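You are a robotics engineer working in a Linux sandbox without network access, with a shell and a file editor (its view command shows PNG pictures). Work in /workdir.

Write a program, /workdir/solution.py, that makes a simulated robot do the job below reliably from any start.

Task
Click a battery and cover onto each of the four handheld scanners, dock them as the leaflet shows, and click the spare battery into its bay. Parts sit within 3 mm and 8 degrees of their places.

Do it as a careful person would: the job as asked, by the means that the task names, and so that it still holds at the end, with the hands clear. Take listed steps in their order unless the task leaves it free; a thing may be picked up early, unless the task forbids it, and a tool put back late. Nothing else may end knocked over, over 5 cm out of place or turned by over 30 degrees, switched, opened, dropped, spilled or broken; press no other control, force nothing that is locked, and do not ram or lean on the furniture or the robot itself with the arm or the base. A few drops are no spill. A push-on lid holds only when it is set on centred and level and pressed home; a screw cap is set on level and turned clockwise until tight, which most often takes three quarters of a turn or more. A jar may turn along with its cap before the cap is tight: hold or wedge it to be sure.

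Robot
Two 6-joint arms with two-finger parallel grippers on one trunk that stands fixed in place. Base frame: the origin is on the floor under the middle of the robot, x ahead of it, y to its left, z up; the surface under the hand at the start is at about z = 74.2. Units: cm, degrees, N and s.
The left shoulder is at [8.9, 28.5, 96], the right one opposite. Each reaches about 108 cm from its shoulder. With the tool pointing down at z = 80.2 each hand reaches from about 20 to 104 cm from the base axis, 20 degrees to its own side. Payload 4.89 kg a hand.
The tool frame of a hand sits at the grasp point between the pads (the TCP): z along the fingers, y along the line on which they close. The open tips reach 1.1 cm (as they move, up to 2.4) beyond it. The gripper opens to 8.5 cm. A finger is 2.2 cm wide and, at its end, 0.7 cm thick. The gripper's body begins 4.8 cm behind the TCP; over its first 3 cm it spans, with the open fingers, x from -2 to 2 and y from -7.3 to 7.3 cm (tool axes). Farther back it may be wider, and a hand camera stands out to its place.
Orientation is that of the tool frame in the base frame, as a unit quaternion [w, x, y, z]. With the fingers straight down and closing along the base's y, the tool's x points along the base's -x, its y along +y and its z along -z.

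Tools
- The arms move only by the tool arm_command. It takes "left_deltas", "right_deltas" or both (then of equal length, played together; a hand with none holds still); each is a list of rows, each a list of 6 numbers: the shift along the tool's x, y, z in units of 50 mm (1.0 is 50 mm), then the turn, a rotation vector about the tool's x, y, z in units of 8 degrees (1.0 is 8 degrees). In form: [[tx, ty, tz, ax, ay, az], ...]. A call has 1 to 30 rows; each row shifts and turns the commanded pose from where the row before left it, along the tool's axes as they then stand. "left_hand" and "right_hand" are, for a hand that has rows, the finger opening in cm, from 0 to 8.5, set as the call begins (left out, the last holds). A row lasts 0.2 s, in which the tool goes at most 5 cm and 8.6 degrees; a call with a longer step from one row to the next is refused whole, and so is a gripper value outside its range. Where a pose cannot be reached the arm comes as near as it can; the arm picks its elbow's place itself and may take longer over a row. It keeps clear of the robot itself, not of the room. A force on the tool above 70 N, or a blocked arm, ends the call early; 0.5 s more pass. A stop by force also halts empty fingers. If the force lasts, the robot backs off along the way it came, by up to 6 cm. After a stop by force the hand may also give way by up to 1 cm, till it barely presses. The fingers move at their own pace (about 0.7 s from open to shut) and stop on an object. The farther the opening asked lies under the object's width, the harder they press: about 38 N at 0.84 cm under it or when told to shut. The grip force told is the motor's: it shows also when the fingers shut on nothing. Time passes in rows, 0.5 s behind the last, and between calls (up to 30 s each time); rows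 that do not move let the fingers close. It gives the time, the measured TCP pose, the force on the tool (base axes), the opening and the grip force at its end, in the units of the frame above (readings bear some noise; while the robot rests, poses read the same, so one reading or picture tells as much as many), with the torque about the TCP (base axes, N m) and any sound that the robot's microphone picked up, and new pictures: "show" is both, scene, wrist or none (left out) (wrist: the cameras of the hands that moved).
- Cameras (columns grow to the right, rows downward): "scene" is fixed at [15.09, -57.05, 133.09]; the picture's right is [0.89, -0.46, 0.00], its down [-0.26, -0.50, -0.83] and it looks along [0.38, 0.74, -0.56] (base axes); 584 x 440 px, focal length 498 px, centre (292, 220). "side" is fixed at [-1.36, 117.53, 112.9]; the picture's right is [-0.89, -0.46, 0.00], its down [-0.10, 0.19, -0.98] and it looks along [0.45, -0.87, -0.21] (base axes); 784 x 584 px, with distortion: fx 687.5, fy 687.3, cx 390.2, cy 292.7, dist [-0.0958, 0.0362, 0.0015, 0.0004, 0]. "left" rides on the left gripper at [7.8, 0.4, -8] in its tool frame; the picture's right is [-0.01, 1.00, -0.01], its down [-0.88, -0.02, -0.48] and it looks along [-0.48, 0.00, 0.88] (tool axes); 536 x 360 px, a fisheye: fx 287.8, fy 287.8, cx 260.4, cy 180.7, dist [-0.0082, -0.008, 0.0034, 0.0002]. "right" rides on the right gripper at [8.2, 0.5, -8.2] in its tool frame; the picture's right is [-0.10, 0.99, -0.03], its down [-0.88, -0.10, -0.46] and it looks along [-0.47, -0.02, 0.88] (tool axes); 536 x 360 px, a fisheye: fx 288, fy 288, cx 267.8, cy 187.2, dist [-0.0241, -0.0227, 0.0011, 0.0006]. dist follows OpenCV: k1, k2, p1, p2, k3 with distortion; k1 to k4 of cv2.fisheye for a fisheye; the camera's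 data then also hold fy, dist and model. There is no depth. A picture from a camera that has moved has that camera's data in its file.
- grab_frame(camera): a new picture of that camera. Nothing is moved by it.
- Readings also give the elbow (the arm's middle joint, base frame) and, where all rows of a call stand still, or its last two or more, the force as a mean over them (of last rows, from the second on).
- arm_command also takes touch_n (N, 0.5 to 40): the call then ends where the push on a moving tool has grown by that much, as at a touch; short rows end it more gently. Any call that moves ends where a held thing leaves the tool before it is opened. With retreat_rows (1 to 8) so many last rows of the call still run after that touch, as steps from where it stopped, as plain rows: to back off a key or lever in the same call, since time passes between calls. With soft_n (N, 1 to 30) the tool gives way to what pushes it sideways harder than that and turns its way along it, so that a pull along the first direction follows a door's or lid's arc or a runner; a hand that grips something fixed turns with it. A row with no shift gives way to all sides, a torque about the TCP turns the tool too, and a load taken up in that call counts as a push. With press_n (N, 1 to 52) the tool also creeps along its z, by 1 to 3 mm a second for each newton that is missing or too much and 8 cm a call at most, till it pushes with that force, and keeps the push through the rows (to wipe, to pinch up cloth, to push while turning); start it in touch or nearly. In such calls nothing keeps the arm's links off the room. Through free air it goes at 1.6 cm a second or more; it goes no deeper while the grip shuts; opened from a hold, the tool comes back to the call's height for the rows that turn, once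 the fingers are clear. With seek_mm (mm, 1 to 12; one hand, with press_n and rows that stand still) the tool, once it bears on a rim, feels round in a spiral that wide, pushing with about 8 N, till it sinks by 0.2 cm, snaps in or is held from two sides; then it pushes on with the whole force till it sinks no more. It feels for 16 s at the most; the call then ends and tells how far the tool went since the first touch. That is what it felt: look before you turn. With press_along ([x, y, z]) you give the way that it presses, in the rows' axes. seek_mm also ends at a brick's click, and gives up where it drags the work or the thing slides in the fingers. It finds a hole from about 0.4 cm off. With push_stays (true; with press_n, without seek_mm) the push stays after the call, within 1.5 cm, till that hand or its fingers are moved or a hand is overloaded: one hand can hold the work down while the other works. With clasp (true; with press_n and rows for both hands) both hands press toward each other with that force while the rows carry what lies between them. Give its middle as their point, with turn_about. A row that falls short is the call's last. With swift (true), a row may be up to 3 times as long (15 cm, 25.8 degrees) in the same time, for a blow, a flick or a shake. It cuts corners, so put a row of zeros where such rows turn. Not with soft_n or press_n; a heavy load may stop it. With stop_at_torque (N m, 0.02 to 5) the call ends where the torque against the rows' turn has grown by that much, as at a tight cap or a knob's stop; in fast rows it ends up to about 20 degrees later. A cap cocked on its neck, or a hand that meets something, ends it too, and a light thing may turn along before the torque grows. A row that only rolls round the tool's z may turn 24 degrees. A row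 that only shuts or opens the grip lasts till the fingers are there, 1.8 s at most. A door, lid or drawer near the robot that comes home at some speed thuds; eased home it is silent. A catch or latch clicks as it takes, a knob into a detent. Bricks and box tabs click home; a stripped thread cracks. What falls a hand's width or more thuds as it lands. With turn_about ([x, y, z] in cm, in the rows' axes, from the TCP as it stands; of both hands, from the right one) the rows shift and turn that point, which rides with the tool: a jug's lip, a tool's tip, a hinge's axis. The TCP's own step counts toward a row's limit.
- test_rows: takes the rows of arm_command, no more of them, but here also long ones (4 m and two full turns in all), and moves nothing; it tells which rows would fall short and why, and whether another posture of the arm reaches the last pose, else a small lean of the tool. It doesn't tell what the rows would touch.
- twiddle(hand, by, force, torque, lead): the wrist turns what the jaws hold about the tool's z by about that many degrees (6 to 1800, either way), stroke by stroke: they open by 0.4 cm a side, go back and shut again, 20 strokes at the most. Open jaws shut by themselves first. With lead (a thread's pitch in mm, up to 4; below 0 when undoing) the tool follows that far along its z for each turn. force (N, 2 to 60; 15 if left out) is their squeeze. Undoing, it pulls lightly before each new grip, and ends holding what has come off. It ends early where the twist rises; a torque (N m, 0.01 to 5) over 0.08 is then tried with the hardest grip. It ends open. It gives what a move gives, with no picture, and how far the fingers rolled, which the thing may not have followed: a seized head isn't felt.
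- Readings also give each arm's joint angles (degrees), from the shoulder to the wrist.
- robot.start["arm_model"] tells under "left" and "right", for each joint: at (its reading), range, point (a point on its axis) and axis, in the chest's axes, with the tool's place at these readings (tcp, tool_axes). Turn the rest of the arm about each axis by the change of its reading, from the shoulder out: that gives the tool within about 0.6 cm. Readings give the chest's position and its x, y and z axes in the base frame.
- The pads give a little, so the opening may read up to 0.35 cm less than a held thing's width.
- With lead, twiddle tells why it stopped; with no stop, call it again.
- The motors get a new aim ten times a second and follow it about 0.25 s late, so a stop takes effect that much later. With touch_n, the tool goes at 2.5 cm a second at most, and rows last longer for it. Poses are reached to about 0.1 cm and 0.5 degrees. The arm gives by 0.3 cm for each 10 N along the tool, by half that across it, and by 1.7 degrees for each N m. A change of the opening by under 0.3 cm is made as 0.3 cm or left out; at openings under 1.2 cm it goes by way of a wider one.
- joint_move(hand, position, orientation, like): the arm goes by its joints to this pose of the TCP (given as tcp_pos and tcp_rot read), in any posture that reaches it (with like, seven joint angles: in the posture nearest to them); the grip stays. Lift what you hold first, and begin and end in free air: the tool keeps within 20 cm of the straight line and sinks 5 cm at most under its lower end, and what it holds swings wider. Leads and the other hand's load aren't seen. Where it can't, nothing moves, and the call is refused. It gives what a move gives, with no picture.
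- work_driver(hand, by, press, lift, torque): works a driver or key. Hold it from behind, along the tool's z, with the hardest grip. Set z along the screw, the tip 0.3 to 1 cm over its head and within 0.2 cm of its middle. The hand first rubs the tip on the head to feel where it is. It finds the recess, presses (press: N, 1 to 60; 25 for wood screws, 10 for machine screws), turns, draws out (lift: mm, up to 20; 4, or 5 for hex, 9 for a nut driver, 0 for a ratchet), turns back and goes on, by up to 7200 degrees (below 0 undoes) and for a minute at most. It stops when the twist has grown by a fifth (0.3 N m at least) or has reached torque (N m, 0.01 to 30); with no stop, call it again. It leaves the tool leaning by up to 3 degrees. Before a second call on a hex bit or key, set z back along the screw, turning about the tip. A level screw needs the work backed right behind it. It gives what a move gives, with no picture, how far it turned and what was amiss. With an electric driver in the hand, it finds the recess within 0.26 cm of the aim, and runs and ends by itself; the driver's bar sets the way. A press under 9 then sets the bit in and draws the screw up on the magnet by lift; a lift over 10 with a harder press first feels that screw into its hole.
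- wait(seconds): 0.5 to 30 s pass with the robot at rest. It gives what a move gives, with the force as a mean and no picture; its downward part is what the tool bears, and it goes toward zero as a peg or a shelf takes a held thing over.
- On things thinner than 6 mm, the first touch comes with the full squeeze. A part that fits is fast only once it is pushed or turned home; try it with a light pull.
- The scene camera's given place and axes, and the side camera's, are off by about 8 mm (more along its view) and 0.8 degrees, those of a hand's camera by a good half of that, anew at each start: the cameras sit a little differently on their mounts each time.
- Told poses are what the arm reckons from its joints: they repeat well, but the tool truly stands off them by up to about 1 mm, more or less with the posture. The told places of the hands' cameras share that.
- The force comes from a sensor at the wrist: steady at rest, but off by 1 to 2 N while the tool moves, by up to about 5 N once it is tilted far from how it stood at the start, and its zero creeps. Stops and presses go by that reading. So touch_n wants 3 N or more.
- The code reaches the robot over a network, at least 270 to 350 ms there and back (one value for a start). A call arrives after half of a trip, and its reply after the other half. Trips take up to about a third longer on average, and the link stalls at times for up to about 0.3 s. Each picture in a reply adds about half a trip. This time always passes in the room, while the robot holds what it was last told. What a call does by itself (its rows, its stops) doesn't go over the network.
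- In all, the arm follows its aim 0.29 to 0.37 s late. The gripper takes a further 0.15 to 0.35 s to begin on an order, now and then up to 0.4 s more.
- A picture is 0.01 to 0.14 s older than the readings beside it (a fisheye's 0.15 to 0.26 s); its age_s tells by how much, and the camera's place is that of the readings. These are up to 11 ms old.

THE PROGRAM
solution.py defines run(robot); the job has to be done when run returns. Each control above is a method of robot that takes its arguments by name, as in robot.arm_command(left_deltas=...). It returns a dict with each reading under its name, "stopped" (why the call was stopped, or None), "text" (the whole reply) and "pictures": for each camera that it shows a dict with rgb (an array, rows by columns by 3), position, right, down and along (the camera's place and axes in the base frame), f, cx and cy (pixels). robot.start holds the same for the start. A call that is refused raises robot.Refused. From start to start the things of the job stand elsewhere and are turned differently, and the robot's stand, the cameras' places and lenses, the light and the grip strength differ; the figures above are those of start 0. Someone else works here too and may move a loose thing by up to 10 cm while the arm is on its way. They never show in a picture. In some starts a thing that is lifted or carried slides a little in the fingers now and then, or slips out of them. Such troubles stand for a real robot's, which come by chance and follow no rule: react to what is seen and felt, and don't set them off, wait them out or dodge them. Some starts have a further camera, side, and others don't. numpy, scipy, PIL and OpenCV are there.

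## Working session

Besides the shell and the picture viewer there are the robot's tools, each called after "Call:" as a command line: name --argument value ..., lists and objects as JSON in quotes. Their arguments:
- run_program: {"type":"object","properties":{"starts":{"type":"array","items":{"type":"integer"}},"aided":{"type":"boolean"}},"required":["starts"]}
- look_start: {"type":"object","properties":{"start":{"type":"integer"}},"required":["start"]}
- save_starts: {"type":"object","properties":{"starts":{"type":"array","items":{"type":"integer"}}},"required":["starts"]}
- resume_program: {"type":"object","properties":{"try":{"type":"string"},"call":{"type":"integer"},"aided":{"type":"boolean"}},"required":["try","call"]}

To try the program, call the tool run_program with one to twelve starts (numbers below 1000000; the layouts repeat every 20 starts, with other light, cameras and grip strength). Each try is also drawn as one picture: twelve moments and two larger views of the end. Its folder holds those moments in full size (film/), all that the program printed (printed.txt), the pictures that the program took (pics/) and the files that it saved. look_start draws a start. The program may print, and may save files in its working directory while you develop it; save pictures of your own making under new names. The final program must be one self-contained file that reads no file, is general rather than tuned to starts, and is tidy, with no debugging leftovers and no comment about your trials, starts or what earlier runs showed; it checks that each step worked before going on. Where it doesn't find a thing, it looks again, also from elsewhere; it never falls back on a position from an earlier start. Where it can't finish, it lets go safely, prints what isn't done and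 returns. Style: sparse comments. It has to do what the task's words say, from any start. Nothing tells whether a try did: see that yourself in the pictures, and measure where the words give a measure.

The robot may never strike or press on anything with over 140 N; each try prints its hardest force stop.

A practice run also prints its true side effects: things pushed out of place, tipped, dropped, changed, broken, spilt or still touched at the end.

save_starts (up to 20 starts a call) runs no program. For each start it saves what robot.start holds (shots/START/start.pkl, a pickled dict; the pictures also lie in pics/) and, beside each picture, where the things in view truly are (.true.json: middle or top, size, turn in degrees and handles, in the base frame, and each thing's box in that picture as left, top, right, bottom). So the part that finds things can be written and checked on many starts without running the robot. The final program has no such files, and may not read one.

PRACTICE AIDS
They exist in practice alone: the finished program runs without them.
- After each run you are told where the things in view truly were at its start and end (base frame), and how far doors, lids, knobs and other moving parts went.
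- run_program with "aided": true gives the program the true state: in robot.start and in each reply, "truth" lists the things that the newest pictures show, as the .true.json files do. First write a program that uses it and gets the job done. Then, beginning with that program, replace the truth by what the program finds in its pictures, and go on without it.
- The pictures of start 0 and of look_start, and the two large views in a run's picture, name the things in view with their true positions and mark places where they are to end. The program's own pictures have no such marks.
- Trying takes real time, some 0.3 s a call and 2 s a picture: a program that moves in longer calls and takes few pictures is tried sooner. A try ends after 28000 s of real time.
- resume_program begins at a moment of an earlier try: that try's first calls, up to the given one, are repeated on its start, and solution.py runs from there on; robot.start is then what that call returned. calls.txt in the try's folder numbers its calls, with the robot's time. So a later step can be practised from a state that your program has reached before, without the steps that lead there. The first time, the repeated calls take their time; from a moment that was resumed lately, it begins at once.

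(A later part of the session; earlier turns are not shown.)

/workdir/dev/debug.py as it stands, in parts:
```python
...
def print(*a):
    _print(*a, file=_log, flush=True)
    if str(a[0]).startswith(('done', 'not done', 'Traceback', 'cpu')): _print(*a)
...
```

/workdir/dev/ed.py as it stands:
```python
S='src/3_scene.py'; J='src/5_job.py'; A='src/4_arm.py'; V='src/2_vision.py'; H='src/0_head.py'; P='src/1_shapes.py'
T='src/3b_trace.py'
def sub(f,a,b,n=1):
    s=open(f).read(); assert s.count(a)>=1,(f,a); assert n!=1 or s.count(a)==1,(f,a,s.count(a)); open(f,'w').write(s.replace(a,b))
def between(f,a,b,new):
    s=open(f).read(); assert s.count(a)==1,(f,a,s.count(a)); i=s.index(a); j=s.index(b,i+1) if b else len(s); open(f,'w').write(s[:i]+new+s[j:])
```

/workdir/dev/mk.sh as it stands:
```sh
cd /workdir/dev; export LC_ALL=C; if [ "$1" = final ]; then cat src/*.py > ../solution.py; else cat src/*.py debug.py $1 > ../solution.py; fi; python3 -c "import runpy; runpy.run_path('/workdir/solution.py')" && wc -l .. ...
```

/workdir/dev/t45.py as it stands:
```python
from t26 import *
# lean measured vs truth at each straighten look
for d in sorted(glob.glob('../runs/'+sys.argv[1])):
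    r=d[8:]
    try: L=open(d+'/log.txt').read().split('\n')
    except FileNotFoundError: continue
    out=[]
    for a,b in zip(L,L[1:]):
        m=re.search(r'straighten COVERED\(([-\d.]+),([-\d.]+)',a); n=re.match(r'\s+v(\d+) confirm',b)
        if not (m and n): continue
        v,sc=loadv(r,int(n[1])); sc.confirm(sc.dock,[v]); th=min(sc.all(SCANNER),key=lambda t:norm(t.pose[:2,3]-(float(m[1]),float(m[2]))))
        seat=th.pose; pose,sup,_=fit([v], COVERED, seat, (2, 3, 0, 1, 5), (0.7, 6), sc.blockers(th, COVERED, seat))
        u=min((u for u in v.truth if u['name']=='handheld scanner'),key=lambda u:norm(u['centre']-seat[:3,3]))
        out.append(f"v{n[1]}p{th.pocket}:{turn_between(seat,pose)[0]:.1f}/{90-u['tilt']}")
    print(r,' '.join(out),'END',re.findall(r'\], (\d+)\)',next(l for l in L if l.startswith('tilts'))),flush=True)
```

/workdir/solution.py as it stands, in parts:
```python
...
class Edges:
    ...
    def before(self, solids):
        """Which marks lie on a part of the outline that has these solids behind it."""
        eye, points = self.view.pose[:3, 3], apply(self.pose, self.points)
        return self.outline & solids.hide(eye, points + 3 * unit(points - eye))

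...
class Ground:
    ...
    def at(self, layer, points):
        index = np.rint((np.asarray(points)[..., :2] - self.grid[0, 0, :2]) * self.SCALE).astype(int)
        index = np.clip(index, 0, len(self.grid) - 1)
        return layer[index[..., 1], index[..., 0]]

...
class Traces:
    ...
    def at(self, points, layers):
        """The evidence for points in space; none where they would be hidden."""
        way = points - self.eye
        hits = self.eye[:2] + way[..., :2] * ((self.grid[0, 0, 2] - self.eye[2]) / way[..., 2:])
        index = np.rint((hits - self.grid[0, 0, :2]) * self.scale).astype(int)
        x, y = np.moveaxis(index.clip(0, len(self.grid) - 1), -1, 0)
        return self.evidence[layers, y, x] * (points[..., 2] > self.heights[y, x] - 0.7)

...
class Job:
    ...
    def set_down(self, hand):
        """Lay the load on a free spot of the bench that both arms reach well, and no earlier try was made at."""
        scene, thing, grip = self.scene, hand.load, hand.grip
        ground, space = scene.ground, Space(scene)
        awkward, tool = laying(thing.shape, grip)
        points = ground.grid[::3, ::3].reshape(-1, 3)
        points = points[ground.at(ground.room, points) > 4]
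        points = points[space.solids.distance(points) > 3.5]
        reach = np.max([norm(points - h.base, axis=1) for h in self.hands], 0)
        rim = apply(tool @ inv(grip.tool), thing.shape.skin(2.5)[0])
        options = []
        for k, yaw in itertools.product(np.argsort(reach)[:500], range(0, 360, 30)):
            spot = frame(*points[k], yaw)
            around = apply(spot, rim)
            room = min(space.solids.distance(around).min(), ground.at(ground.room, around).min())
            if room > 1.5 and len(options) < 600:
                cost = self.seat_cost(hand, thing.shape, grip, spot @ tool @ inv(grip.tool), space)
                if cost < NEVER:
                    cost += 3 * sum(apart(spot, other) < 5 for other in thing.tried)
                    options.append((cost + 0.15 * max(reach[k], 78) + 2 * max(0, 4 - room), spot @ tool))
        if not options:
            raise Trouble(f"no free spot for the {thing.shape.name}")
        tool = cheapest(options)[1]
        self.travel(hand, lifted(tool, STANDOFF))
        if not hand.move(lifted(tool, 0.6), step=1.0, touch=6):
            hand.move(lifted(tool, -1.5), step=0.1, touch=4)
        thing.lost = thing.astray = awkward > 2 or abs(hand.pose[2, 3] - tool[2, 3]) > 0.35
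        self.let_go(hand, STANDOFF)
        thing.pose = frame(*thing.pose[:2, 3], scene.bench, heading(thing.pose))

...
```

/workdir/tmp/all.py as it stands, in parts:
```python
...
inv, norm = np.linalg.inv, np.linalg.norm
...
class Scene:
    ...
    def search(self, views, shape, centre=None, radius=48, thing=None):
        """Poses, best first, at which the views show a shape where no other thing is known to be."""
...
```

```bash
cd /workdir/dev && python3 - <<'E'
from ed import *
sub(J,"Lay the load on a free spot of the bench that both arms reach well, and no earlier try was made at.","Lay the load on a free spot of the bench that both arms reach well, away from where it lay before.")
E
bash mk.sh final && awk 'length>120' ../solution.py; python3 -m pyflakes ../solution.py 2>&1 | head; grep -n 'truth\|open(\|pickle\|print' ../solution.py; md5sum ../solution.py
```

```text
1921 ../solution.py
python3.13: No module named pyflakes
248:    """The pictures and rules printed on the leaflet, which leans back from its frame at the middle of its foot."""
657:        """The leaflet's foot: a wide patch with bench before and beside it, over which its print shows."""
734:        """How fully this is a dark thing with bench round it (0 to 1), and no print, tape or shadow."""
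1630:            footprint = (skin + length * way) * (1, 1, 0) + (scene.bench + 0.8) * UP
1631:            room = np.minimum(space.solids.distance(footprint), scene.ground.at(scene.ground.room, footprint))
1889:                print(trouble)
1899:            print(trouble)
1921:    print("not done: " + ", ".join(job.undone()) if job.undone() else "done")
2e309e1ee7f662f06e1ebcf1a24c2a40  ../solution.py
```

Call:
run_program --starts '[7010,7011,7012,7013,7014,7015,7016,7017,7018,7019]'

```text
start 7010: the program ran to its end; ended at 882 s after 341 calls; force stops 0; side effects: none; picture: runs/047_start7010/film.png
truly, at the start (base frame, cm): charging dock middle [78.3, -7.2, 76.5], turned -92.0 degrees; handheld scanner middle [59.5, 14.9, 75.5], turned -90.0 degrees; handheld scanner middle [60.3, 3.9, 75.5], turned -98.0 degrees; handheld scanner middle [60.4, -8.2, 75.5], turned -72.0 degrees; handheld scanner middle [61.2, -16.8, 75.5], turned -80.0 degrees; scanner battery middle [55.2, 25.7, 75.0], turned -140.0 degrees; scanner battery middle [89.9, -0.2, 75.0], turned -126.0 degrees; scanner battery middle [83.4, -31.2, 75.0], turned -144.0 degrees; scanner battery middle [69.0, -36.1, 75.0], turned 3.0 degrees; scanner battery middle [89.6, 24.5, 75.0], turned -149.0 degrees; battery cover middle [64.5, 25.3, 75.2], turned 151.0 degrees; battery cover middle [56.0, -36.6, 75.2], turned -7.0 degrees; battery cover middle [92.2, -30.2, 75.2], turned 87.0 degrees; battery cover middle [76.4, 18.5, 75.2], turned 167.0 degrees; small parcel middle [64.3, -50.6, 78.3], turned -91.0 degrees; small parcel middle [78.5, -52.4, 77.7], turned -89.0 degrees
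truly, at the end (base frame, cm): charging dock middle [78.3, -7.2, 76.5], turned -92.0 degrees; handheld scanner middle [81.4, -20.5, 83.2], turned 88.0 degrees; handheld scanner middle [81.7, -11.7, 83.2], turned 88.0 degrees; handheld scanner middle [82.0, -3.0, 83.2], turned 88.0 degrees; handheld scanner middle [82.2, 5.9, 83.2], turned 88.0 degrees; scanner battery middle [82.8, -20.5, 83.8], turned -92.0 degrees; scanner battery middle [83.3, -3.0, 83.8], turned -92.0 degrees; scanner battery middle [83.6, 5.9, 83.8], turned -92.0 degrees; scanner battery middle [75.4, -7.1, 76.4], turned 88.0 degrees; scanner battery middle [83.1, -11.8, 83.8], turned -92.0 degrees; battery cover middle [83.0, -20.5, 83.8], turned 88.0 degrees; battery cover middle [83.8, 5.9, 83.8], turned -92.0 degrees; battery cover middle [83.5, -3.0, 83.8], turned -92.0 degrees; battery cover middle [83.3, -11.8, 83.8], turned 88.0 degrees; orange plug middle [53.8, 47.2, 75.0], turned 1.0 degrees; small parcel middle [64.4, -58.6, 78.9], turned -89.0 degrees
done

start 7011: the program ran to its end; ended at 982 s after 376 calls; force stops 1, the hardest at 70 N; side effects: none; picture: runs/047_start7011/film.png
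truly, at the start (base frame, cm): charging dock middle [69.1, 14.1, 76.9], turned -86.0 degrees; handheld scanner middle [47.4, 24.0, 75.9], turned -97.0 degrees; handheld scanner middle [49.1, 14.4, 75.9], turned -99.0 degrees; handheld scanner middle [50.1, 2.0, 75.9], turned -94.0 degrees; handheld scanner middle [51.8, -7.8, 75.9], turned -71.0 degrees; scanner battery middle [45.2, 35.3, 75.5], turned 0.0 degrees; scanner battery middle [55.5, 33.5, 75.5], turned 107.0 degrees; scanner battery middle [55.3, -15.3, 75.5], turned -156.0 degrees; scanner battery middle [79.7, -19.0, 75.5], turned -93.0 degrees; scanner battery middle [77.7, 36.8, 75.5], turned -7.0 degrees; battery cover middle [47.2, -18.4, 75.7], turned -1.0 degrees; battery cover middle [71.1, 39.0, 75.7], turned -6.0 degrees; battery cover middle [64.2, -16.7, 75.7], turned 5.0 degrees; battery cover middle [53.5, 45.5, 75.7], turned 132.0 degrees; small parcel middle [58.2, -30.6, 78.8], turned -92.0 degrees; orange plug middle [47.8, 49.9, 75.4], turned -34.0 degrees
truly, at the end (base frame, cm): charging dock middle [69.1, 14.1, 76.9], turned -86.0 degrees; handheld scanner middle [73.5, 1.1, 83.7], turned 94.0 degrees; handheld scanner middle [72.4, 18.7, 83.7], turned 94.0 degrees; handheld scanner middle [73.0, 9.9, 83.7], turned 94.0 degrees; handheld scanner middle [71.9, 27.5, 83.7], turned 94.0 degrees; scanner battery middle [74.9, 1.2, 84.2], turned 94.0 degrees; scanner battery middle [66.2, 13.9, 76.9], turned 94.0 degrees; scanner battery middle [73.2, 27.5, 84.2], turned 94.0 degrees; scanner battery middle [74.3, 9.9, 84.2], turned -86.0 degrees; scanner battery middle [73.8, 18.8, 84.2], turned 94.0 degrees; battery cover middle [73.4, 27.5, 84.2], turned -86.0 degrees;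 battery cover middle [74.0, 18.8, 84.2], turned 94.0 degrees; battery cover middle [74.5, 10.0, 84.2], turned 94.0 degrees; battery cover middle [75.1, 1.2, 84.2], turned -86.0 degrees; orange plug middle [42.4, 60.8, 75.4], turned -95.0 degrees; small parcel middle [57.9, -54.8, 79.2], turned 91.0 degrees
the left hand missed the battery
the scanner slipped out of the left hand
done

start 7012: the program ran to its end; ended at 769 s after 289 calls; force stops 0; side effects: none; picture: runs/047_start7012/film.png
truly, at the start (base frame, cm): charging dock middle [76.1, 9.2, 75.9], turned -67.0 degrees; handheld scanner middle [55.2, 36.2, 74.9], turned -62.0 degrees; handheld scanner middle [59.5, 8.4, 74.9], turned -59.0 degrees; handheld scanner middle [61.2, -2.8, 74.9], turned -67.0 degrees; handheld scanner middle [62.6, -14.2, 74.9], turned 111.0 degrees; scanner battery middle [51.1, 14.5, 74.5], turned -114.0 degrees; scanner battery middle [86.7, 19.1, 74.5], turned 135.0 degrees; scanner battery middle [64.3, 30.4, 74.5], turned 28.0 degrees; scanner battery middle [58.4, 17.8, 74.5], turned -130.0 degrees; scanner battery middle [80.5, -20.0, 74.5], turned 70.0 degrees; battery cover middle [61.2, -26.7, 74.7], turned 153.0 degrees; battery cover middle [71.9, -24.0, 74.7], turned 59.0 degrees; battery cover middle [75.8, 34.8, 74.7], turned 58.0 degrees; battery cover middle [88.9, -17.2, 74.7], turned -73.0 degrees; orange plug middle [48.5, 42.4, 74.4], turned -77.0 degrees; orange plug middle [47.4, 44.2, 74.4], turned -84.0 degrees
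truly, at the end (base frame, cm): charging dock middle [76.1, 9.2, 75.9], turned -67.0 degrees; handheld scanner middle [77.6, 14.6, 82.6], turned 113.0 degrees; handheld scanner middle [81.0, 6.5, 82.6], turned 113.0 degrees; handheld scanner middle [84.5, -1.7, 82.6], turned 113.0 degrees; handheld scanner middle [74.3, 22.8, 82.6], turned 113.0 degrees; scanner battery middle [82.3, 7.1, 83.2], turned -67.0 degrees; scanner battery middle [85.7, -1.2, 83.2], turned 113.0 degrees; scanner battery middle [78.9, 15.1, 83.2], turned 113.0 degrees; scanner battery middle [73.4, 8.1, 75.9], turned -67.0 degrees; scanner battery middle [75.6, 23.3, 83.2], turned -67.0 degrees; battery cover middle [75.7, 23.4, 83.2], turned -67.0 degrees; battery cover middle [85.9, -1.1, 83.2], turned -67.0 degrees; battery cover middle [79.1, 15.2, 83.2], turned 113.0 degrees; battery cover middle [82.4, 7.1, 83.2], turned 113.0 degrees; orange plug middle [41.3, 55.2, 74.4], turned 13.0 degrees; orange plug middle [44.8, 56.0, 74.4], turned 13.0 degrees
done

start 7013: the program ran to its end; ended at 869 s after 330 calls; force stops 0; side effects: none; picture: runs/047_start7013/film.png
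truly, at the start (base frame, cm): charging dock middle [66.5, 18.6, 75.4], turned -83.0 degrees; handheld scanner middle [45.7, 31.7, 74.4], turned -72.0 degrees; handheld scanner middle [49.6, 25.2, 74.4], turned -72.0 degrees; handheld scanner middle [49.3, 11.7, 74.4], turned -66.0 degrees; handheld scanner middle [52.1, 2.2, 74.4], turned -89.0 degrees; scanner battery middle [48.8, 53.6, 73.9], turned -170.0 degrees; scanner battery middle [62.9, 42.8, 73.9], turned 130.0 degrees; scanner battery middle [74.1, 53.9, 73.9], turned -92.0 degrees; scanner battery middle [49.4, 41.2, 73.9], turned -65.0 degrees; scanner battery middle [79.6, 13.2, 73.9], turned 32.0 degrees; battery cover middle [51.7, -11.7, 74.1], turned 27.0 degrees; battery cover middle [58.9, -6.8, 74.1], turned -134.0 degrees; battery cover middle [76.5, 31.5, 74.1], turned 165.0 degrees; battery cover middle [79.9, -8.0, 74.1], turned 14.0 degrees; small parcel middle [58.5, -23.3, 77.2], turned -82.0 degrees; small parcel middle [72.8, -22.9, 76.6], turned -80.0 degrees
truly, at the end (base frame, cm): charging dock middle [66.5, 18.6, 75.4], turned -83.0 degrees; handheld scanner middle [71.7, 5.9, 82.1], turned 97.0 degrees; handheld scanner middle [70.5, 14.6, 82.1], turned 97.0 degrees; handheld scanner middle [69.5, 23.3, 82.1], turned 97.0 degrees; handheld scanner middle [68.3, 32.1, 82.1], turned 97.0 degrees; scanner battery middle [73.0, 6.1, 82.7], turned -83.0 degrees; scanner battery middle [63.6, 18.2, 75.3], turned 97.0 degrees; scanner battery middle [70.8, 23.5, 82.7], turned -83.0 degrees; scanner battery middle [71.9, 14.8, 82.7], turned 97.0 degrees; scanner battery middle [69.7, 32.3, 82.7], turned 97.0 degrees; battery cover middle [69.9, 32.3, 82.7], turned 97.0 degrees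; battery cover middle [71.0, 23.5, 82.7], turned -83.0 degrees; battery cover middle [73.2, 6.1, 82.7], turned 97.0 degrees; battery cover middle [72.1, 14.8, 82.7], turned 97.0 degrees; orange plug middle [40.2, 56.5, 73.9], turned -66.0 degrees; orange plug middle [38.1, 57.8, 73.9], turned -70.0 degrees
done

start 7014: the program ran to its end; ended at 1104 s after 438 calls; force stops 0; side effects: none; picture: runs/047_start7014/film.png
truly, at the start (base frame, cm): charging dock middle [65.6, -11.5, 75.6], turned -89.0 degrees; handheld scanner middle [43.3, 11.1, 74.6], turned -11.0 degrees; handheld scanner middle [47.5, -5.0, 74.6], turned -97.0 degrees; handheld scanner middle [46.1, -13.0, 74.6], turned -100.0 degrees; handheld scanner middle [43.7, -26.7, 74.6], turned -103.0 degrees; scanner battery middle [39.8, -36.8, 74.1], turned 64.0 degrees; scanner battery middle [60.8, 13.7, 74.1], turned 34.0 degrees; scanner battery middle [56.4, 25.1, 74.1], turned -145.0 degrees; scanner battery middle [64.4, 23.9, 74.1], turned -64.0 degrees; scanner battery middle [75.1, 17.6, 74.1], turned -39.0 degrees; battery cover middle [45.7, 23.7, 74.3], turned 66.0 degrees; battery cover middle [56.3, -34.6, 74.3], turned -11.0 degrees; battery cover middle [75.7, -43.5, 74.3], turned 35.0 degrees; battery cover middle [62.6, -41.5, 74.3], turned 180.0 degrees; orange plug middle [49.3, 31.1, 74.1], turned -98.0 degrees; orange lead middle [63.7, 29.1, 73.9]
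truly, at the end (base frame, cm): charging dock middle [65.6, -11.5, 75.6], turned -89.0 degrees; handheld scanner middle [69.4, -24.6, 82.3], turned 91.0 degrees; handheld scanner middle [69.1, -7.0, 82.3], turned 91.0 degrees; handheld scanner middle [69.3, -15.9, 82.3], turned 91.0 degrees; handheld scanner middle [69.1, 1.7, 82.3], turned 91.0 degrees; scanner battery middle [70.4, 1.7, 82.9], turned 91.0 degrees; scanner battery middle [70.5, -7.0, 82.9], turned 91.0 degrees; scanner battery middle [62.7, -11.5, 75.6], turned 91.0 degrees; scanner battery middle [70.7, -24.6, 82.9], turned -89.0 degrees; scanner battery middle [70.6, -15.9, 82.9], turned -89.0 degrees; battery cover middle [70.9, -24.6, 82.9], turned 91.0 degrees; battery cover middle [70.6, 1.7, 82.9], turned -89.0 degrees; battery cover middle [70.7, -6.9, 82.9], turned 91.0 degrees; battery cover middle [70.8, -15.9, 82.9], turned -89.0 degrees; small parcel middle [40.5, -58.0, 78.1], turned -103.0 degrees; small parcel middle [42.3, -50.2, 77.5], turned -105.0 degrees
the battery slipped out of the left hand
the right hand missed the cover
the scanner slipped out of the right hand
done

start 7015: the program ran to its end; ended at 1242 s after 444 calls; force stops 0; side effects: none; picture: runs/047_start7015/film.png
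truly, at the start (base frame, cm): charging dock middle [71.1, 18.7, 76.2], turned -86.0 degrees; handheld scanner middle [51.4, 26.8, 75.2], turned -81.0 degrees; handheld scanner middle [52.5, 17.8, 75.2], turned -75.0 degrees; handheld scanner middle [52.8, 10.3, 75.2], turned -73.0 degrees; handheld scanner middle [55.5, 2.3, 75.2], turned -76.0 degrees; scanner battery middle [61.2, -12.9, 74.7], turned -1.0 degrees; scanner battery middle [54.6, 45.8, 74.7], turned 82.0 degrees; scanner battery middle [83.1, 15.9, 74.7], turned 154.0 degrees; scanner battery middle [52.8, -11.1, 74.7], turned 11.0 degrees; scanner battery middle [71.7, -5.2, 74.7], turned 84.0 degrees; battery cover middle [87.6, 41.6, 74.9], turned 135.0 degrees; battery cover middle [50.8, 36.9, 74.9], turned 28.0 degrees; battery cover middle [64.9, 42.1, 74.9], turned -127.0 degrees; battery cover middle [85.5, -11.4, 74.9], turned 85.0 degrees; orange plug middle [72.6, 55.4, 74.7], turned -104.0 degrees; orange lead middle [58.6, 57.4, 74.4]
truly, at the end (base frame, cm): charging dock middle [71.1, 18.7, 76.2], turned -86.0 degrees; handheld scanner middle [75.0, 14.5, 82.9], turned 94.0 degrees; handheld scanner middle [74.4, 23.3, 82.9], turned 94.0 degrees; handheld scanner middle [75.6, 5.8, 82.9], turned 94.0 degrees; handheld scanner middle [73.8, 32.1, 82.9], turned 94.0 degrees; scanner battery middle [68.2, 18.5, 76.1], turned 94.0 degrees; scanner battery middle [76.3, 14.6, 83.5], turned 94.0 degrees; scanner battery middle [75.7, 23.4, 83.5], turned 94.0 degrees; scanner battery middle [75.1, 32.2, 83.5], turned -86.0 degrees; scanner battery middle [77.0, 5.9, 83.5], turned 94.0 degrees; battery cover middle [77.2, 5.9, 83.5], turned 94.0 degrees; battery cover middle [76.5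, 14.6, 83.5], turned 94.0 degrees; battery cover middle [75.9, 23.5, 83.5], turned -86.0 degrees; battery cover middle [75.3, 32.2, 83.5], turned 94.0 degrees; orange plug middle [44.4, 55.6, 74.7], turned -76.0 degrees; orange plug middle [42.8, 61.2, 74.7], turned -99.0 degrees
the scanner slipped out of the left hand
done

start 7016: the program ran to its end; ended at 851 s after 321 calls; force stops 0; side effects: none; picture: runs/047_start7016/film.png
truly, at the start (base frame, cm): charging dock middle [67.4, 15.6, 75.8], turned -81.0 degrees; handheld scanner middle [46.3, 29.6, 74.8], turned -101.0 degrees; handheld scanner middle [44.6, 15.4, 74.8], turned -82.0 degrees; handheld scanner middle [50.7, 7.3, 74.8], turned -86.0 degrees; handheld scanner middle [49.9, -5.1, 74.8], turned -83.0 degrees; scanner battery middle [37.6, 37.8, 74.4], turned 93.0 degrees; scanner battery middle [38.5, 44.7, 74.4], turned 79.0 degrees; scanner battery middle [93.4, -0.8, 74.4], turned -108.0 degrees; scanner battery middle [65.9, 38.6, 74.4], turned 116.0 degrees; scanner battery middle [50.5, -18.8, 74.4], turned 68.0 degrees; battery cover middle [61.4, 51.0, 74.6], turned -95.0 degrees; battery cover middle [57.6, -13.6, 74.6], turned 10.0 degrees; battery cover middle [66.5, -11.8, 74.6], turned 46.0 degrees; battery cover middle [48.1, 40.7, 74.6], turned 10.0 degrees; scanner leaflet middle [90.3, 27.6, 87.0], turned -76.0 degrees; orange plug middle [65.0, 56.4, 74.3], turned -85.0 degrees
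truly, at the end (base frame, cm): charging dock middle [67.4, 15.6, 75.8], turned -81.0 degrees; handheld scanner middle [73.0, 3.2, 82.5], turned 99.0 degrees; handheld scanner middle [71.6, 11.9, 82.5], turned 99.0 degrees; handheld scanner middle [70.2, 20.6, 82.5], turned 99.0 degrees; handheld scanner middle [68.8, 29.2, 82.5], turned 99.0 degrees; scanner battery middle [74.4, 3.4, 83.1], turned 99.0 degrees; scanner battery middle [64.5, 15.1, 75.8], turned -81.0 degrees; scanner battery middle [71.5, 20.8, 83.1], turned -81.0 degrees; scanner battery middle [72.9, 12.1, 83.1], turned 99.0 degrees; scanner battery middle [70.1, 29.4, 83.1], turned 99.0 degrees; battery cover middle [73.1, 12.1, 83.1], turned -81.0 degrees; battery cover middle [70.3, 29.4, 83.1], turned 99.0 degrees; battery cover middle [71.7, 20.8, 83.1], turned 99.0 degrees; battery cover middle [74.5, 3.4, 83.1], turned 99.0 degrees; orange plug middle [37.5, 48.9, 74.3], turned -61.0 degrees; orange plug middle [36.4, 60.6, 74.3], turned -100.0 degrees
the right hand missed the cover
done

start 7017: the program ran to its end; ended at 899 s after 346 calls; force stops 0; side effects: none; picture: runs/047_start7017/film.png
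truly, at the start (base frame, cm): charging dock middle [77.1, 6.9, 75.9], turned -85.0 degrees; handheld scanner middle [57.9, 24.1, 74.9], turned 120.0 degrees; handheld scanner middle [58.4, 14.5, 74.9], turned -75.0 degrees; handheld scanner middle [58.0, 5.4, 74.9], turned -80.0 degrees; handheld scanner middle [60.8, -2.8, 74.9], turned -84.0 degrees; scanner battery middle [50.6, 36.2, 74.4], turned 70.0 degrees; scanner battery middle [80.7, -19.9, 74.4], turned -112.0 degrees; scanner battery middle [75.7, 38.2, 74.4], turned 131.0 degrees; scanner battery middle [82.1, 45.4, 74.4], turned 14.0 degrees; scanner battery middle [85.6, 36.9, 74.4], turned 134.0 degrees; battery cover middle [65.3, -16.3, 74.6], turned -37.0 degrees; battery cover middle [61.6, 37.0, 74.6], turned -30.0 degrees; battery cover middle [87.5, 10.1, 74.6], turned -169.0 degrees; battery cover middle [99.4, -17.8, 74.6], turned -141.0 degrees; small parcel middle [71.9, -29.7, 77.7], turned -96.0 degrees; small parcel middle [71.3, -37.7, 78.3], turned -95.0 degrees
truly, at the end (base frame, cm): charging dock middle [77.1, 6.9, 75.9], turned -85.0 degrees; handheld scanner middle [81.6, -6.0, 82.6], turned 93.0 degrees; handheld scanner middle [81.0, 2.8, 82.6], turned 95.0 degrees; handheld scanner middle [79.6, 20.3, 82.6], turned 95.0 degrees; handheld scanner middle [80.3, 11.6, 82.6], turned 95.0 degrees; scanner battery middle [83.0, -5.9, 83.2], turned 93.0 degrees; scanner battery middle [81.7, 11.7, 83.2], turned -85.0 degrees; scanner battery middle [74.2, 6.7, 75.8], turned 95.0 degrees; scanner battery middle [82.4, 2.9, 83.2], turned 95.0 degrees; scanner battery middle [80.9, 20.5, 83.2], turned 95.0 degrees; battery cover middle [81.9, 11.7, 83.2], turned -85.0 degrees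; battery cover middle [83.2, -5.9, 83.2], turned -87.0 degrees; battery cover middle [82.6, 2.9, 83.2], turned -85.0 degrees; battery cover middle [81.1, 20.5, 83.2], turned -85.0 degrees; orange plug middle [47.4, 62.0, 74.4], turned 6.0 degrees; orange plug middle [53.3, 52.7, 74.4], turned -54.0 degrees
done

start 7018: the program ran to its end; ended at 1099 s after 434 calls; force stops 0; side effects: none; picture: runs/047_start7018/film.png
truly, at the start (base frame, cm): charging dock middle [77.7, 12.9, 77.0], turned -74.0 degrees; handheld scanner middle [56.4, 29.8, 76.0], turned -91.0 degrees; handheld scanner middle [58.4, 17.5, 76.0], turned -68.0 degrees; handheld scanner middle [58.7, 9.0, 76.0], turned -78.0 degrees; handheld scanner middle [59.9, -0.2, 76.0], turned -88.0 degrees; scanner battery middle [52.2, 45.3, 75.5], turned 151.0 degrees; scanner battery middle [63.9, -13.9, 75.5], turned -176.0 degrees; scanner battery middle [63.1, 47.9, 75.5], turned 113.0 degrees; scanner battery middle [63.0, 40.5, 75.5], turned -47.0 degrees; scanner battery middle [72.5, -14.2, 75.5], turned -61.0 degrees; battery cover middle [55.2, -14.7, 75.7], turned 95.0 degrees; battery cover middle [79.9, 47.4, 75.7], turned 151.0 degrees; battery cover middle [75.4, 39.2, 75.7], turned -145.0 degrees; battery cover middle [94.3, -19.5, 75.7], turned -88.0 degrees; small parcel middle [61.7, -30.2, 78.8], turned -83.0 degrees; small parcel middle [63.0, -38.2, 79.4], turned -81.0 degrees
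truly, at the end (base frame, cm): charging dock middle [77.7, 12.9, 77.0], turned -74.0 degrees; handheld scanner middle [84.8, 1.1, 83.7], turned 106.0 degrees; handheld scanner middle [82.4, 9.6, 83.7], turned 106.0 degrees; handheld scanner middle [80.0, 18.1, 83.7], turned 106.0 degrees; handheld scanner middle [77.5, 26.5, 83.7], turned 107.0 degrees; scanner battery middle [86.1, 1.5, 84.3], turned 106.0 degrees; scanner battery middle [78.8, 26.9, 84.3], turned -73.0 degrees; scanner battery middle [75.0, 12.1, 76.9], turned -74.0 degrees; scanner battery middle [83.7, 9.9, 84.3], turned -74.0 degrees; scanner battery middle [81.3, 18.5, 84.3], turned 106.0 degrees; battery cover middle [79.0, 27.0, 84.3], turned 107.0 degrees; battery cover middle [86.3, 1.5, 84.3], turned 106.0 degrees; battery cover middle [83.9, 10.0, 84.3], turned -74.0 degrees; battery cover middle [81.5, 18.5, 84.3], turned 106.0 degrees; orange plug middle [50.0, 54.8, 75.5], turned -117.0 degrees; orange plug middle [49.7, 50.9, 75.5], turned -82.0 degrees
done

start 7019: the program ran to its end; ended at 747 s after 284 calls; force stops 0; side effects: none; picture: runs/047_start7019/film.png
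truly, at the start (base frame, cm): charging dock middle [64.8, 23.2, 76.1], turned -73.0 degrees; handheld scanner middle [43.9, 32.7, 75.1], turned -104.0 degrees; handheld scanner middle [45.5, 24.0, 75.1], turned -107.0 degrees; handheld scanner middle [49.2, 11.0, 75.1], turned -58.0 degrees; handheld scanner middle [52.8, 2.1, 75.1], turned -62.0 degrees; scanner battery middle [54.2, 45.2, 74.6], turned 106.0 degrees; scanner battery middle [37.3, 43.8, 74.6], turned 134.0 degrees; scanner battery middle [88.5, -3.6, 74.6], turned -145.0 degrees; scanner battery middle [50.2, -9.8, 74.6], turned -76.0 degrees; scanner battery middle [72.4, 37.4, 74.6], turned -49.0 degrees; battery cover middle [69.9, 50.1, 74.8], turned 50.0 degrees; battery cover middle [59.5, -8.5, 74.8], turned 26.0 degrees; battery cover middle [72.8, 1.6, 74.8], turned 85.0 degrees; battery cover middle [50.0, 52.1, 74.8], turned -94.0 degrees; orange plug middle [65.6, 59.2, 74.6], turned -102.0 degrees; orange plug middle [60.4, 62.3, 74.6], turned -108.0 degrees
truly, at the end (base frame, cm): charging dock middle [64.8, 23.2, 76.1], turned -73.0 degrees; handheld scanner middle [69.5, 20.0, 82.8], turned 107.0 degrees; handheld scanner middle [72.0, 11.6, 82.8], turned 107.0 degrees; handheld scanner middle [64.4, 36.9, 82.8], turned 106.0 degrees; handheld scanner middle [66.9, 28.4, 82.8], turned 107.0 degrees; scanner battery middle [70.8, 20.4, 83.4], turned -73.0 degrees; scanner battery middle [62.0, 22.4, 76.1], turned 107.0 degrees; scanner battery middle [65.7, 37.3, 83.4], turned -74.0 degrees; scanner battery middle [68.2, 28.8, 83.4], turned 107.0 degrees; scanner battery middle [73.3, 12.0, 83.4], turned -73.0 degrees; battery cover middle [73.5, 12.0, 83.4], turned 107.0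 degrees; battery cover middle [68.4, 28.9, 83.4], turned -73.0 degrees; battery cover middle [65.9, 37.3, 83.4], turned 106.0 degrees; battery cover middle [71.0, 20.4, 83.4], turned -73.0 degrees; orange plug middle [40.3, 56.8, 74.6], turned -45.0 degrees; orange plug middle [36.0, 52.6, 74.6], turned -59.0 degrees
done
```

View /workdir/runs/047_start7011/film.png

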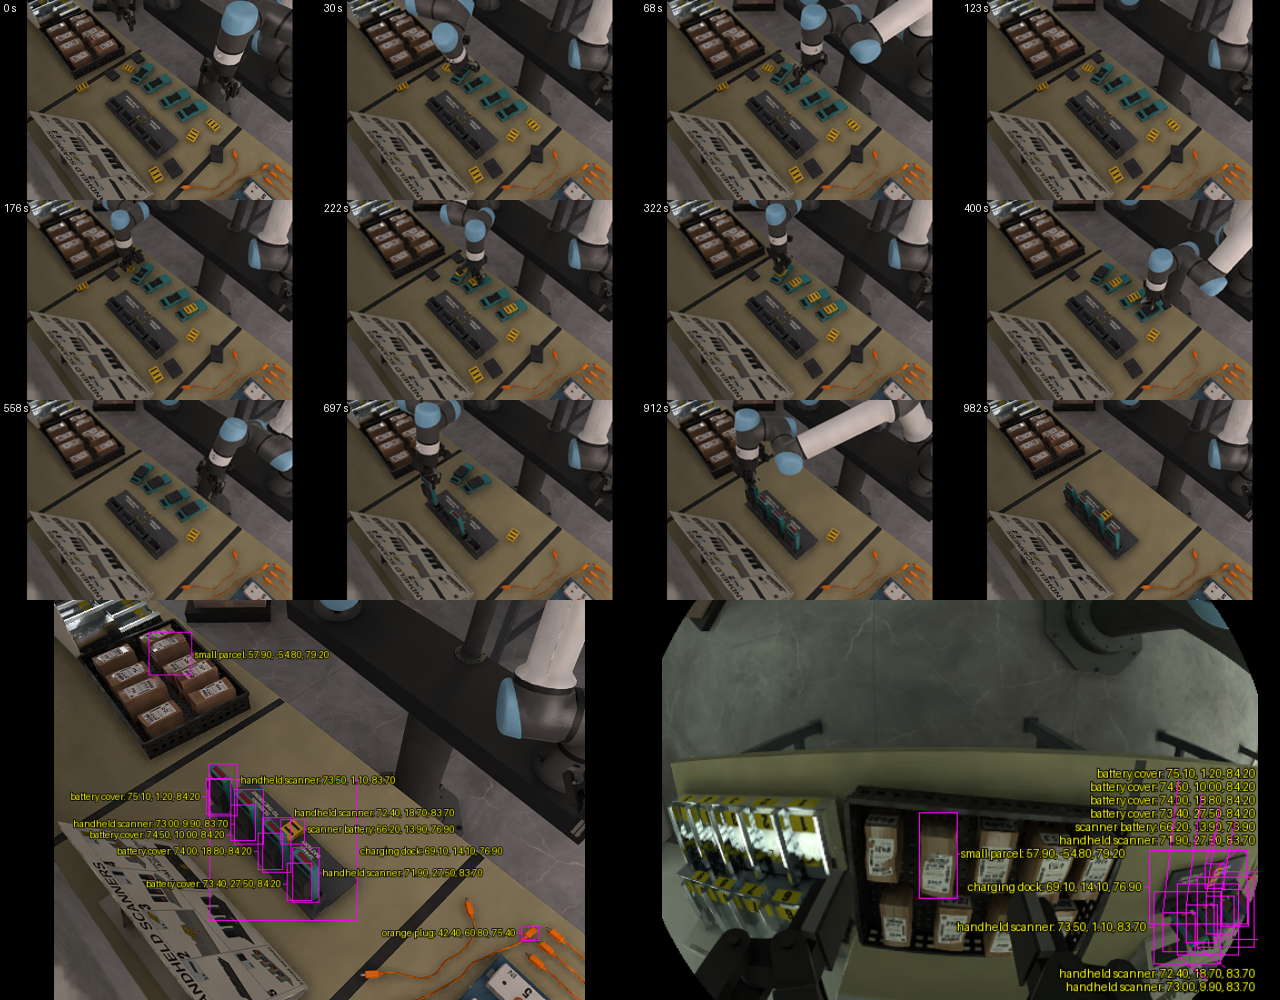

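```bash
cd /workdir/dev && cp ../solution.py ../tmp/final_047.py && bash mk.sh
```

```text
2023 ../solution.py
```

Call:
run_program --starts '[7011,7015]' --aided true

```text
start 7011: the program ran to its end; ended at 876 s after 341 calls; force stops 0; side effects: none; picture: runs/048_start7011/film.png
truly, at the start (base frame, cm): charging dock middle [69.1, 14.1, 76.9], turned -86.0 degrees; handheld scanner middle [47.4, 24.0, 75.9], turned -97.0 degrees; handheld scanner middle [49.1, 14.4, 75.9], turned -99.0 degrees; handheld scanner middle [50.1, 2.0, 75.9], turned -94.0 degrees; handheld scanner middle [51.8, -7.8, 75.9], turned -71.0 degrees; scanner battery middle [45.2, 35.3, 75.5], turned 0.0 degrees; scanner battery middle [55.5, 33.5, 75.5], turned 107.0 degrees; scanner battery middle [55.3, -15.3, 75.5], turned -156.0 degrees; scanner battery middle [79.7, -19.0, 75.5], turned -93.0 degrees; scanner battery middle [77.7, 36.8, 75.5], turned -7.0 degrees; battery cover middle [47.2, -18.4, 75.7], turned -1.0 degrees; battery cover middle [71.1, 39.0, 75.7], turned -6.0 degrees; battery cover middle [64.2, -16.7, 75.7], turned 5.0 degrees; battery cover middle [53.5, 45.5, 75.7], turned 132.0 degrees; small parcel middle [58.2, -30.6, 78.8], turned -92.0 degrees; orange plug middle [47.8, 49.9, 75.4], turned -34.0 degrees
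truly, at the end (base frame, cm): charging dock middle [69.1, 14.1, 76.9], turned -86.0 degrees; handheld scanner middle [73.5, 1.1, 83.7], turned 94.0 degrees; handheld scanner middle [72.4, 18.7, 83.7], turned 94.0 degrees; handheld scanner middle [73.0, 9.9, 83.7], turned 94.0 degrees; handheld scanner middle [71.9, 27.5, 83.7], turned 94.0 degrees; scanner battery middle [74.8, 1.2, 84.2], turned 94.0 degrees; scanner battery middle [66.2, 13.9, 76.9], turned 93.0 degrees; scanner battery middle [73.2, 27.6, 84.2], turned 94.0 degrees; scanner battery middle [74.3, 10.0, 84.2], turned -86.0 degrees; scanner battery middle [73.8, 18.8, 84.2], turned -86.0 degrees; battery cover middle [73.4, 27.6, 84.2], turned -86.0 degrees; battery cover middle [74.0, 18.8, 84.2], turned 94.0 degrees; battery cover middle [74.5, 10.0, 84.2], turned 94.0 degrees; battery cover middle [75.0, 1.2, 84.2], turned -86.0 degrees; small parcel middle [57.9, -54.8, 79.2], turned 91.0 degrees; orange plug middle [42.4, 60.8, 75.4], turned -95.0 degrees
done
cpu 44 calls 341 pics 70 clock 876.0

start 7015: the program ran to its end; ended at 1115 s after 428 calls; force stops 0; side effects: none; picture: runs/048_start7015/film.png
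truly, at the start (base frame, cm): charging dock middle [71.1, 18.7, 76.2], turned -86.0 degrees; handheld scanner middle [51.4, 26.8, 75.2], turned -81.0 degrees; handheld scanner middle [52.5, 17.8, 75.2], turned -75.0 degrees; handheld scanner middle [52.8, 10.3, 75.2], turned -73.0 degrees; handheld scanner middle [55.5, 2.3, 75.2], turned -76.0 degrees; scanner battery middle [61.2, -12.9, 74.7], turned -1.0 degrees; scanner battery middle [54.6, 45.8, 74.7], turned 82.0 degrees; scanner battery middle [83.1, 15.9, 74.7], turned 154.0 degrees; scanner battery middle [52.8, -11.1, 74.7], turned 11.0 degrees; scanner battery middle [71.7, -5.2, 74.7], turned 84.0 degrees; battery cover middle [87.6, 41.6, 74.9], turned 135.0 degrees; battery cover middle [50.8, 36.9, 74.9], turned 28.0 degrees; battery cover middle [64.9, 42.1, 74.9], turned -127.0 degrees; battery cover middle [85.5, -11.4, 74.9], turned 85.0 degrees; orange plug middle [72.6, 55.4, 74.7], turned -104.0 degrees; orange lead middle [58.6, 57.4, 74.4]
truly, at the end (base frame, cm): charging dock middle [71.1, 18.7, 76.2], turned -86.0 degrees; handheld scanner middle [75.6, 5.7, 82.9], turned 94.0 degrees; handheld scanner middle [75.0, 14.5, 82.9], turned 94.0 degrees; handheld scanner middle [74.4, 23.3, 82.9], turned 94.0 degrees; handheld scanner middle [73.8, 32.1, 82.9], turned 94.0 degrees; scanner battery middle [68.2, 18.5, 76.1], turned 94.0 degrees; scanner battery middle [76.9, 5.8, 83.5], turned 94.0 degrees; scanner battery middle [75.8, 23.4, 83.5], turned 94.0 degrees; scanner battery middle [75.1, 32.2, 83.5], turned 94.0 degrees; scanner battery middle [76.4, 14.5, 83.5], turned 94.0 degrees; battery cover middle [76.0, 23.4, 83.5], turned 94.0 degrees; battery cover middle [77.1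, 5.8, 83.5], turned 94.0 degrees; battery cover middle [76.5, 14.6, 83.5], turned -86.0 degrees; battery cover middle [75.3, 32.2, 83.5], turned 94.0 degrees; orange plug middle [44.4, 55.6, 74.7], turned -76.0 degrees; orange plug middle [42.8, 61.2, 74.7], turned -99.0 degrees
done
cpu 49 calls 428 pics 83 clock 1115.0
```

```bash
cd /workdir/dev && python3 sm.py '048_*'; python3 t45.py '048_*' | cut -c1-700; cat > t56.py <<'E'
import glob,re,sys,numpy as np
for d in sorted(glob.glob('../runs/'+sys.argv[1])):
    P=[];cur=[]
    for l in open(d+'/log.txt'):
        m=re.search(r'nudge \[(.*?)\] \[(.*?)\] (\w+)',l)
        if m: cur.append(np.linalg.norm([float(x) for x in m[2].split()]))
        elif cur: P.append(round(max(cur))); cur=[]
    print(d[8:],P)
E
python3 t56.py '04[58]_*'
```

```text
048_start7011 i i i i i pre i pre i i p d p d p d p d d i <done>  

048_start7015 i i <the battery slipped out of the right hand> T(v22 B0) i <the battery does not go into its bay> i i i i pre i pre i pre p d p d p d p d i <done>  

048_start7011 v55p0:2.9/-3 v56p0:0.1/0 v57p1:2.9/-3 v58p1:0.2/0 v59p2:2.9/-3 v60p2:0.2/0 v61p3:0.2/0 v62p0:0.2/0 v63p1:0.2/0 v67p2:0.2/0 v68p3:0.2/0 v69p0:0.2/0 v70p1:0.2/0 END ['90', '90', '90', '90']
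048_start7015 v61p0:0.3/0 v62p1:5.7/-5 v63p1:0.2/0 v64p2:5.8/-5 v65p2:0.2/0 v66p3:5.8/-5 v67p3:0.3/0 v68p0:0.2/0 v69p1:2.1/-2 v70p1:0.2/0 v71p2:1.3/-1 v72p2:0.2/0 v73p3:0.2/0 v74p0:0.2/0 v75p1:0.2/0 v79p2:2.1/-2 v80p2:0.2/0 v81p3:0.2/0 v82p0:0.2/0 v83p1:0.2/0 END ['90', '90', '90', '90']
045_start300 [33, 22, 27, 32, 0, 1, 1, 1, 19]
045_start404 [1, 18, 8, 10, 44, 41, 50, 43, 3]
045_start424 [11, 2, 1, 10, 33, 46, 30, 43, 18]
045_start434 [41, 35, 29, 47, 3, 12, 21, 2, 41]
045_start445 [11, 16, 20, 21, 21, 21, 18, 21, 22]
045_start447 [18, 19, 19, 18, 20, 20, 20, 20, 25]
045_start450 [31, 29, 29, 31, 28, 19, 18, 28, 22]
045_start463 [22, 19, 10, 19, 18, 22, 17, 18, 18]
045_start466 [2, 1, 1, 2, 11, 2, 11, 2, 3]
045_start475 [3, 1, 10, 11, 21, 2, 18, 9, 15]
045_start487 [0, 0, 1, 0, 30, 30, 40, 36, 3]
045_start490 [2, 2, 2, 1, 42, 41, 47, 48, 15]
048_start7011 [10, 19, 3, 3, 33, 39, 25, 44, 33, 35, 17]
048_start7015 [34, 45, 45, 42, 45, 42, 60, 43, 41, 47, 58, 40, 37]
```

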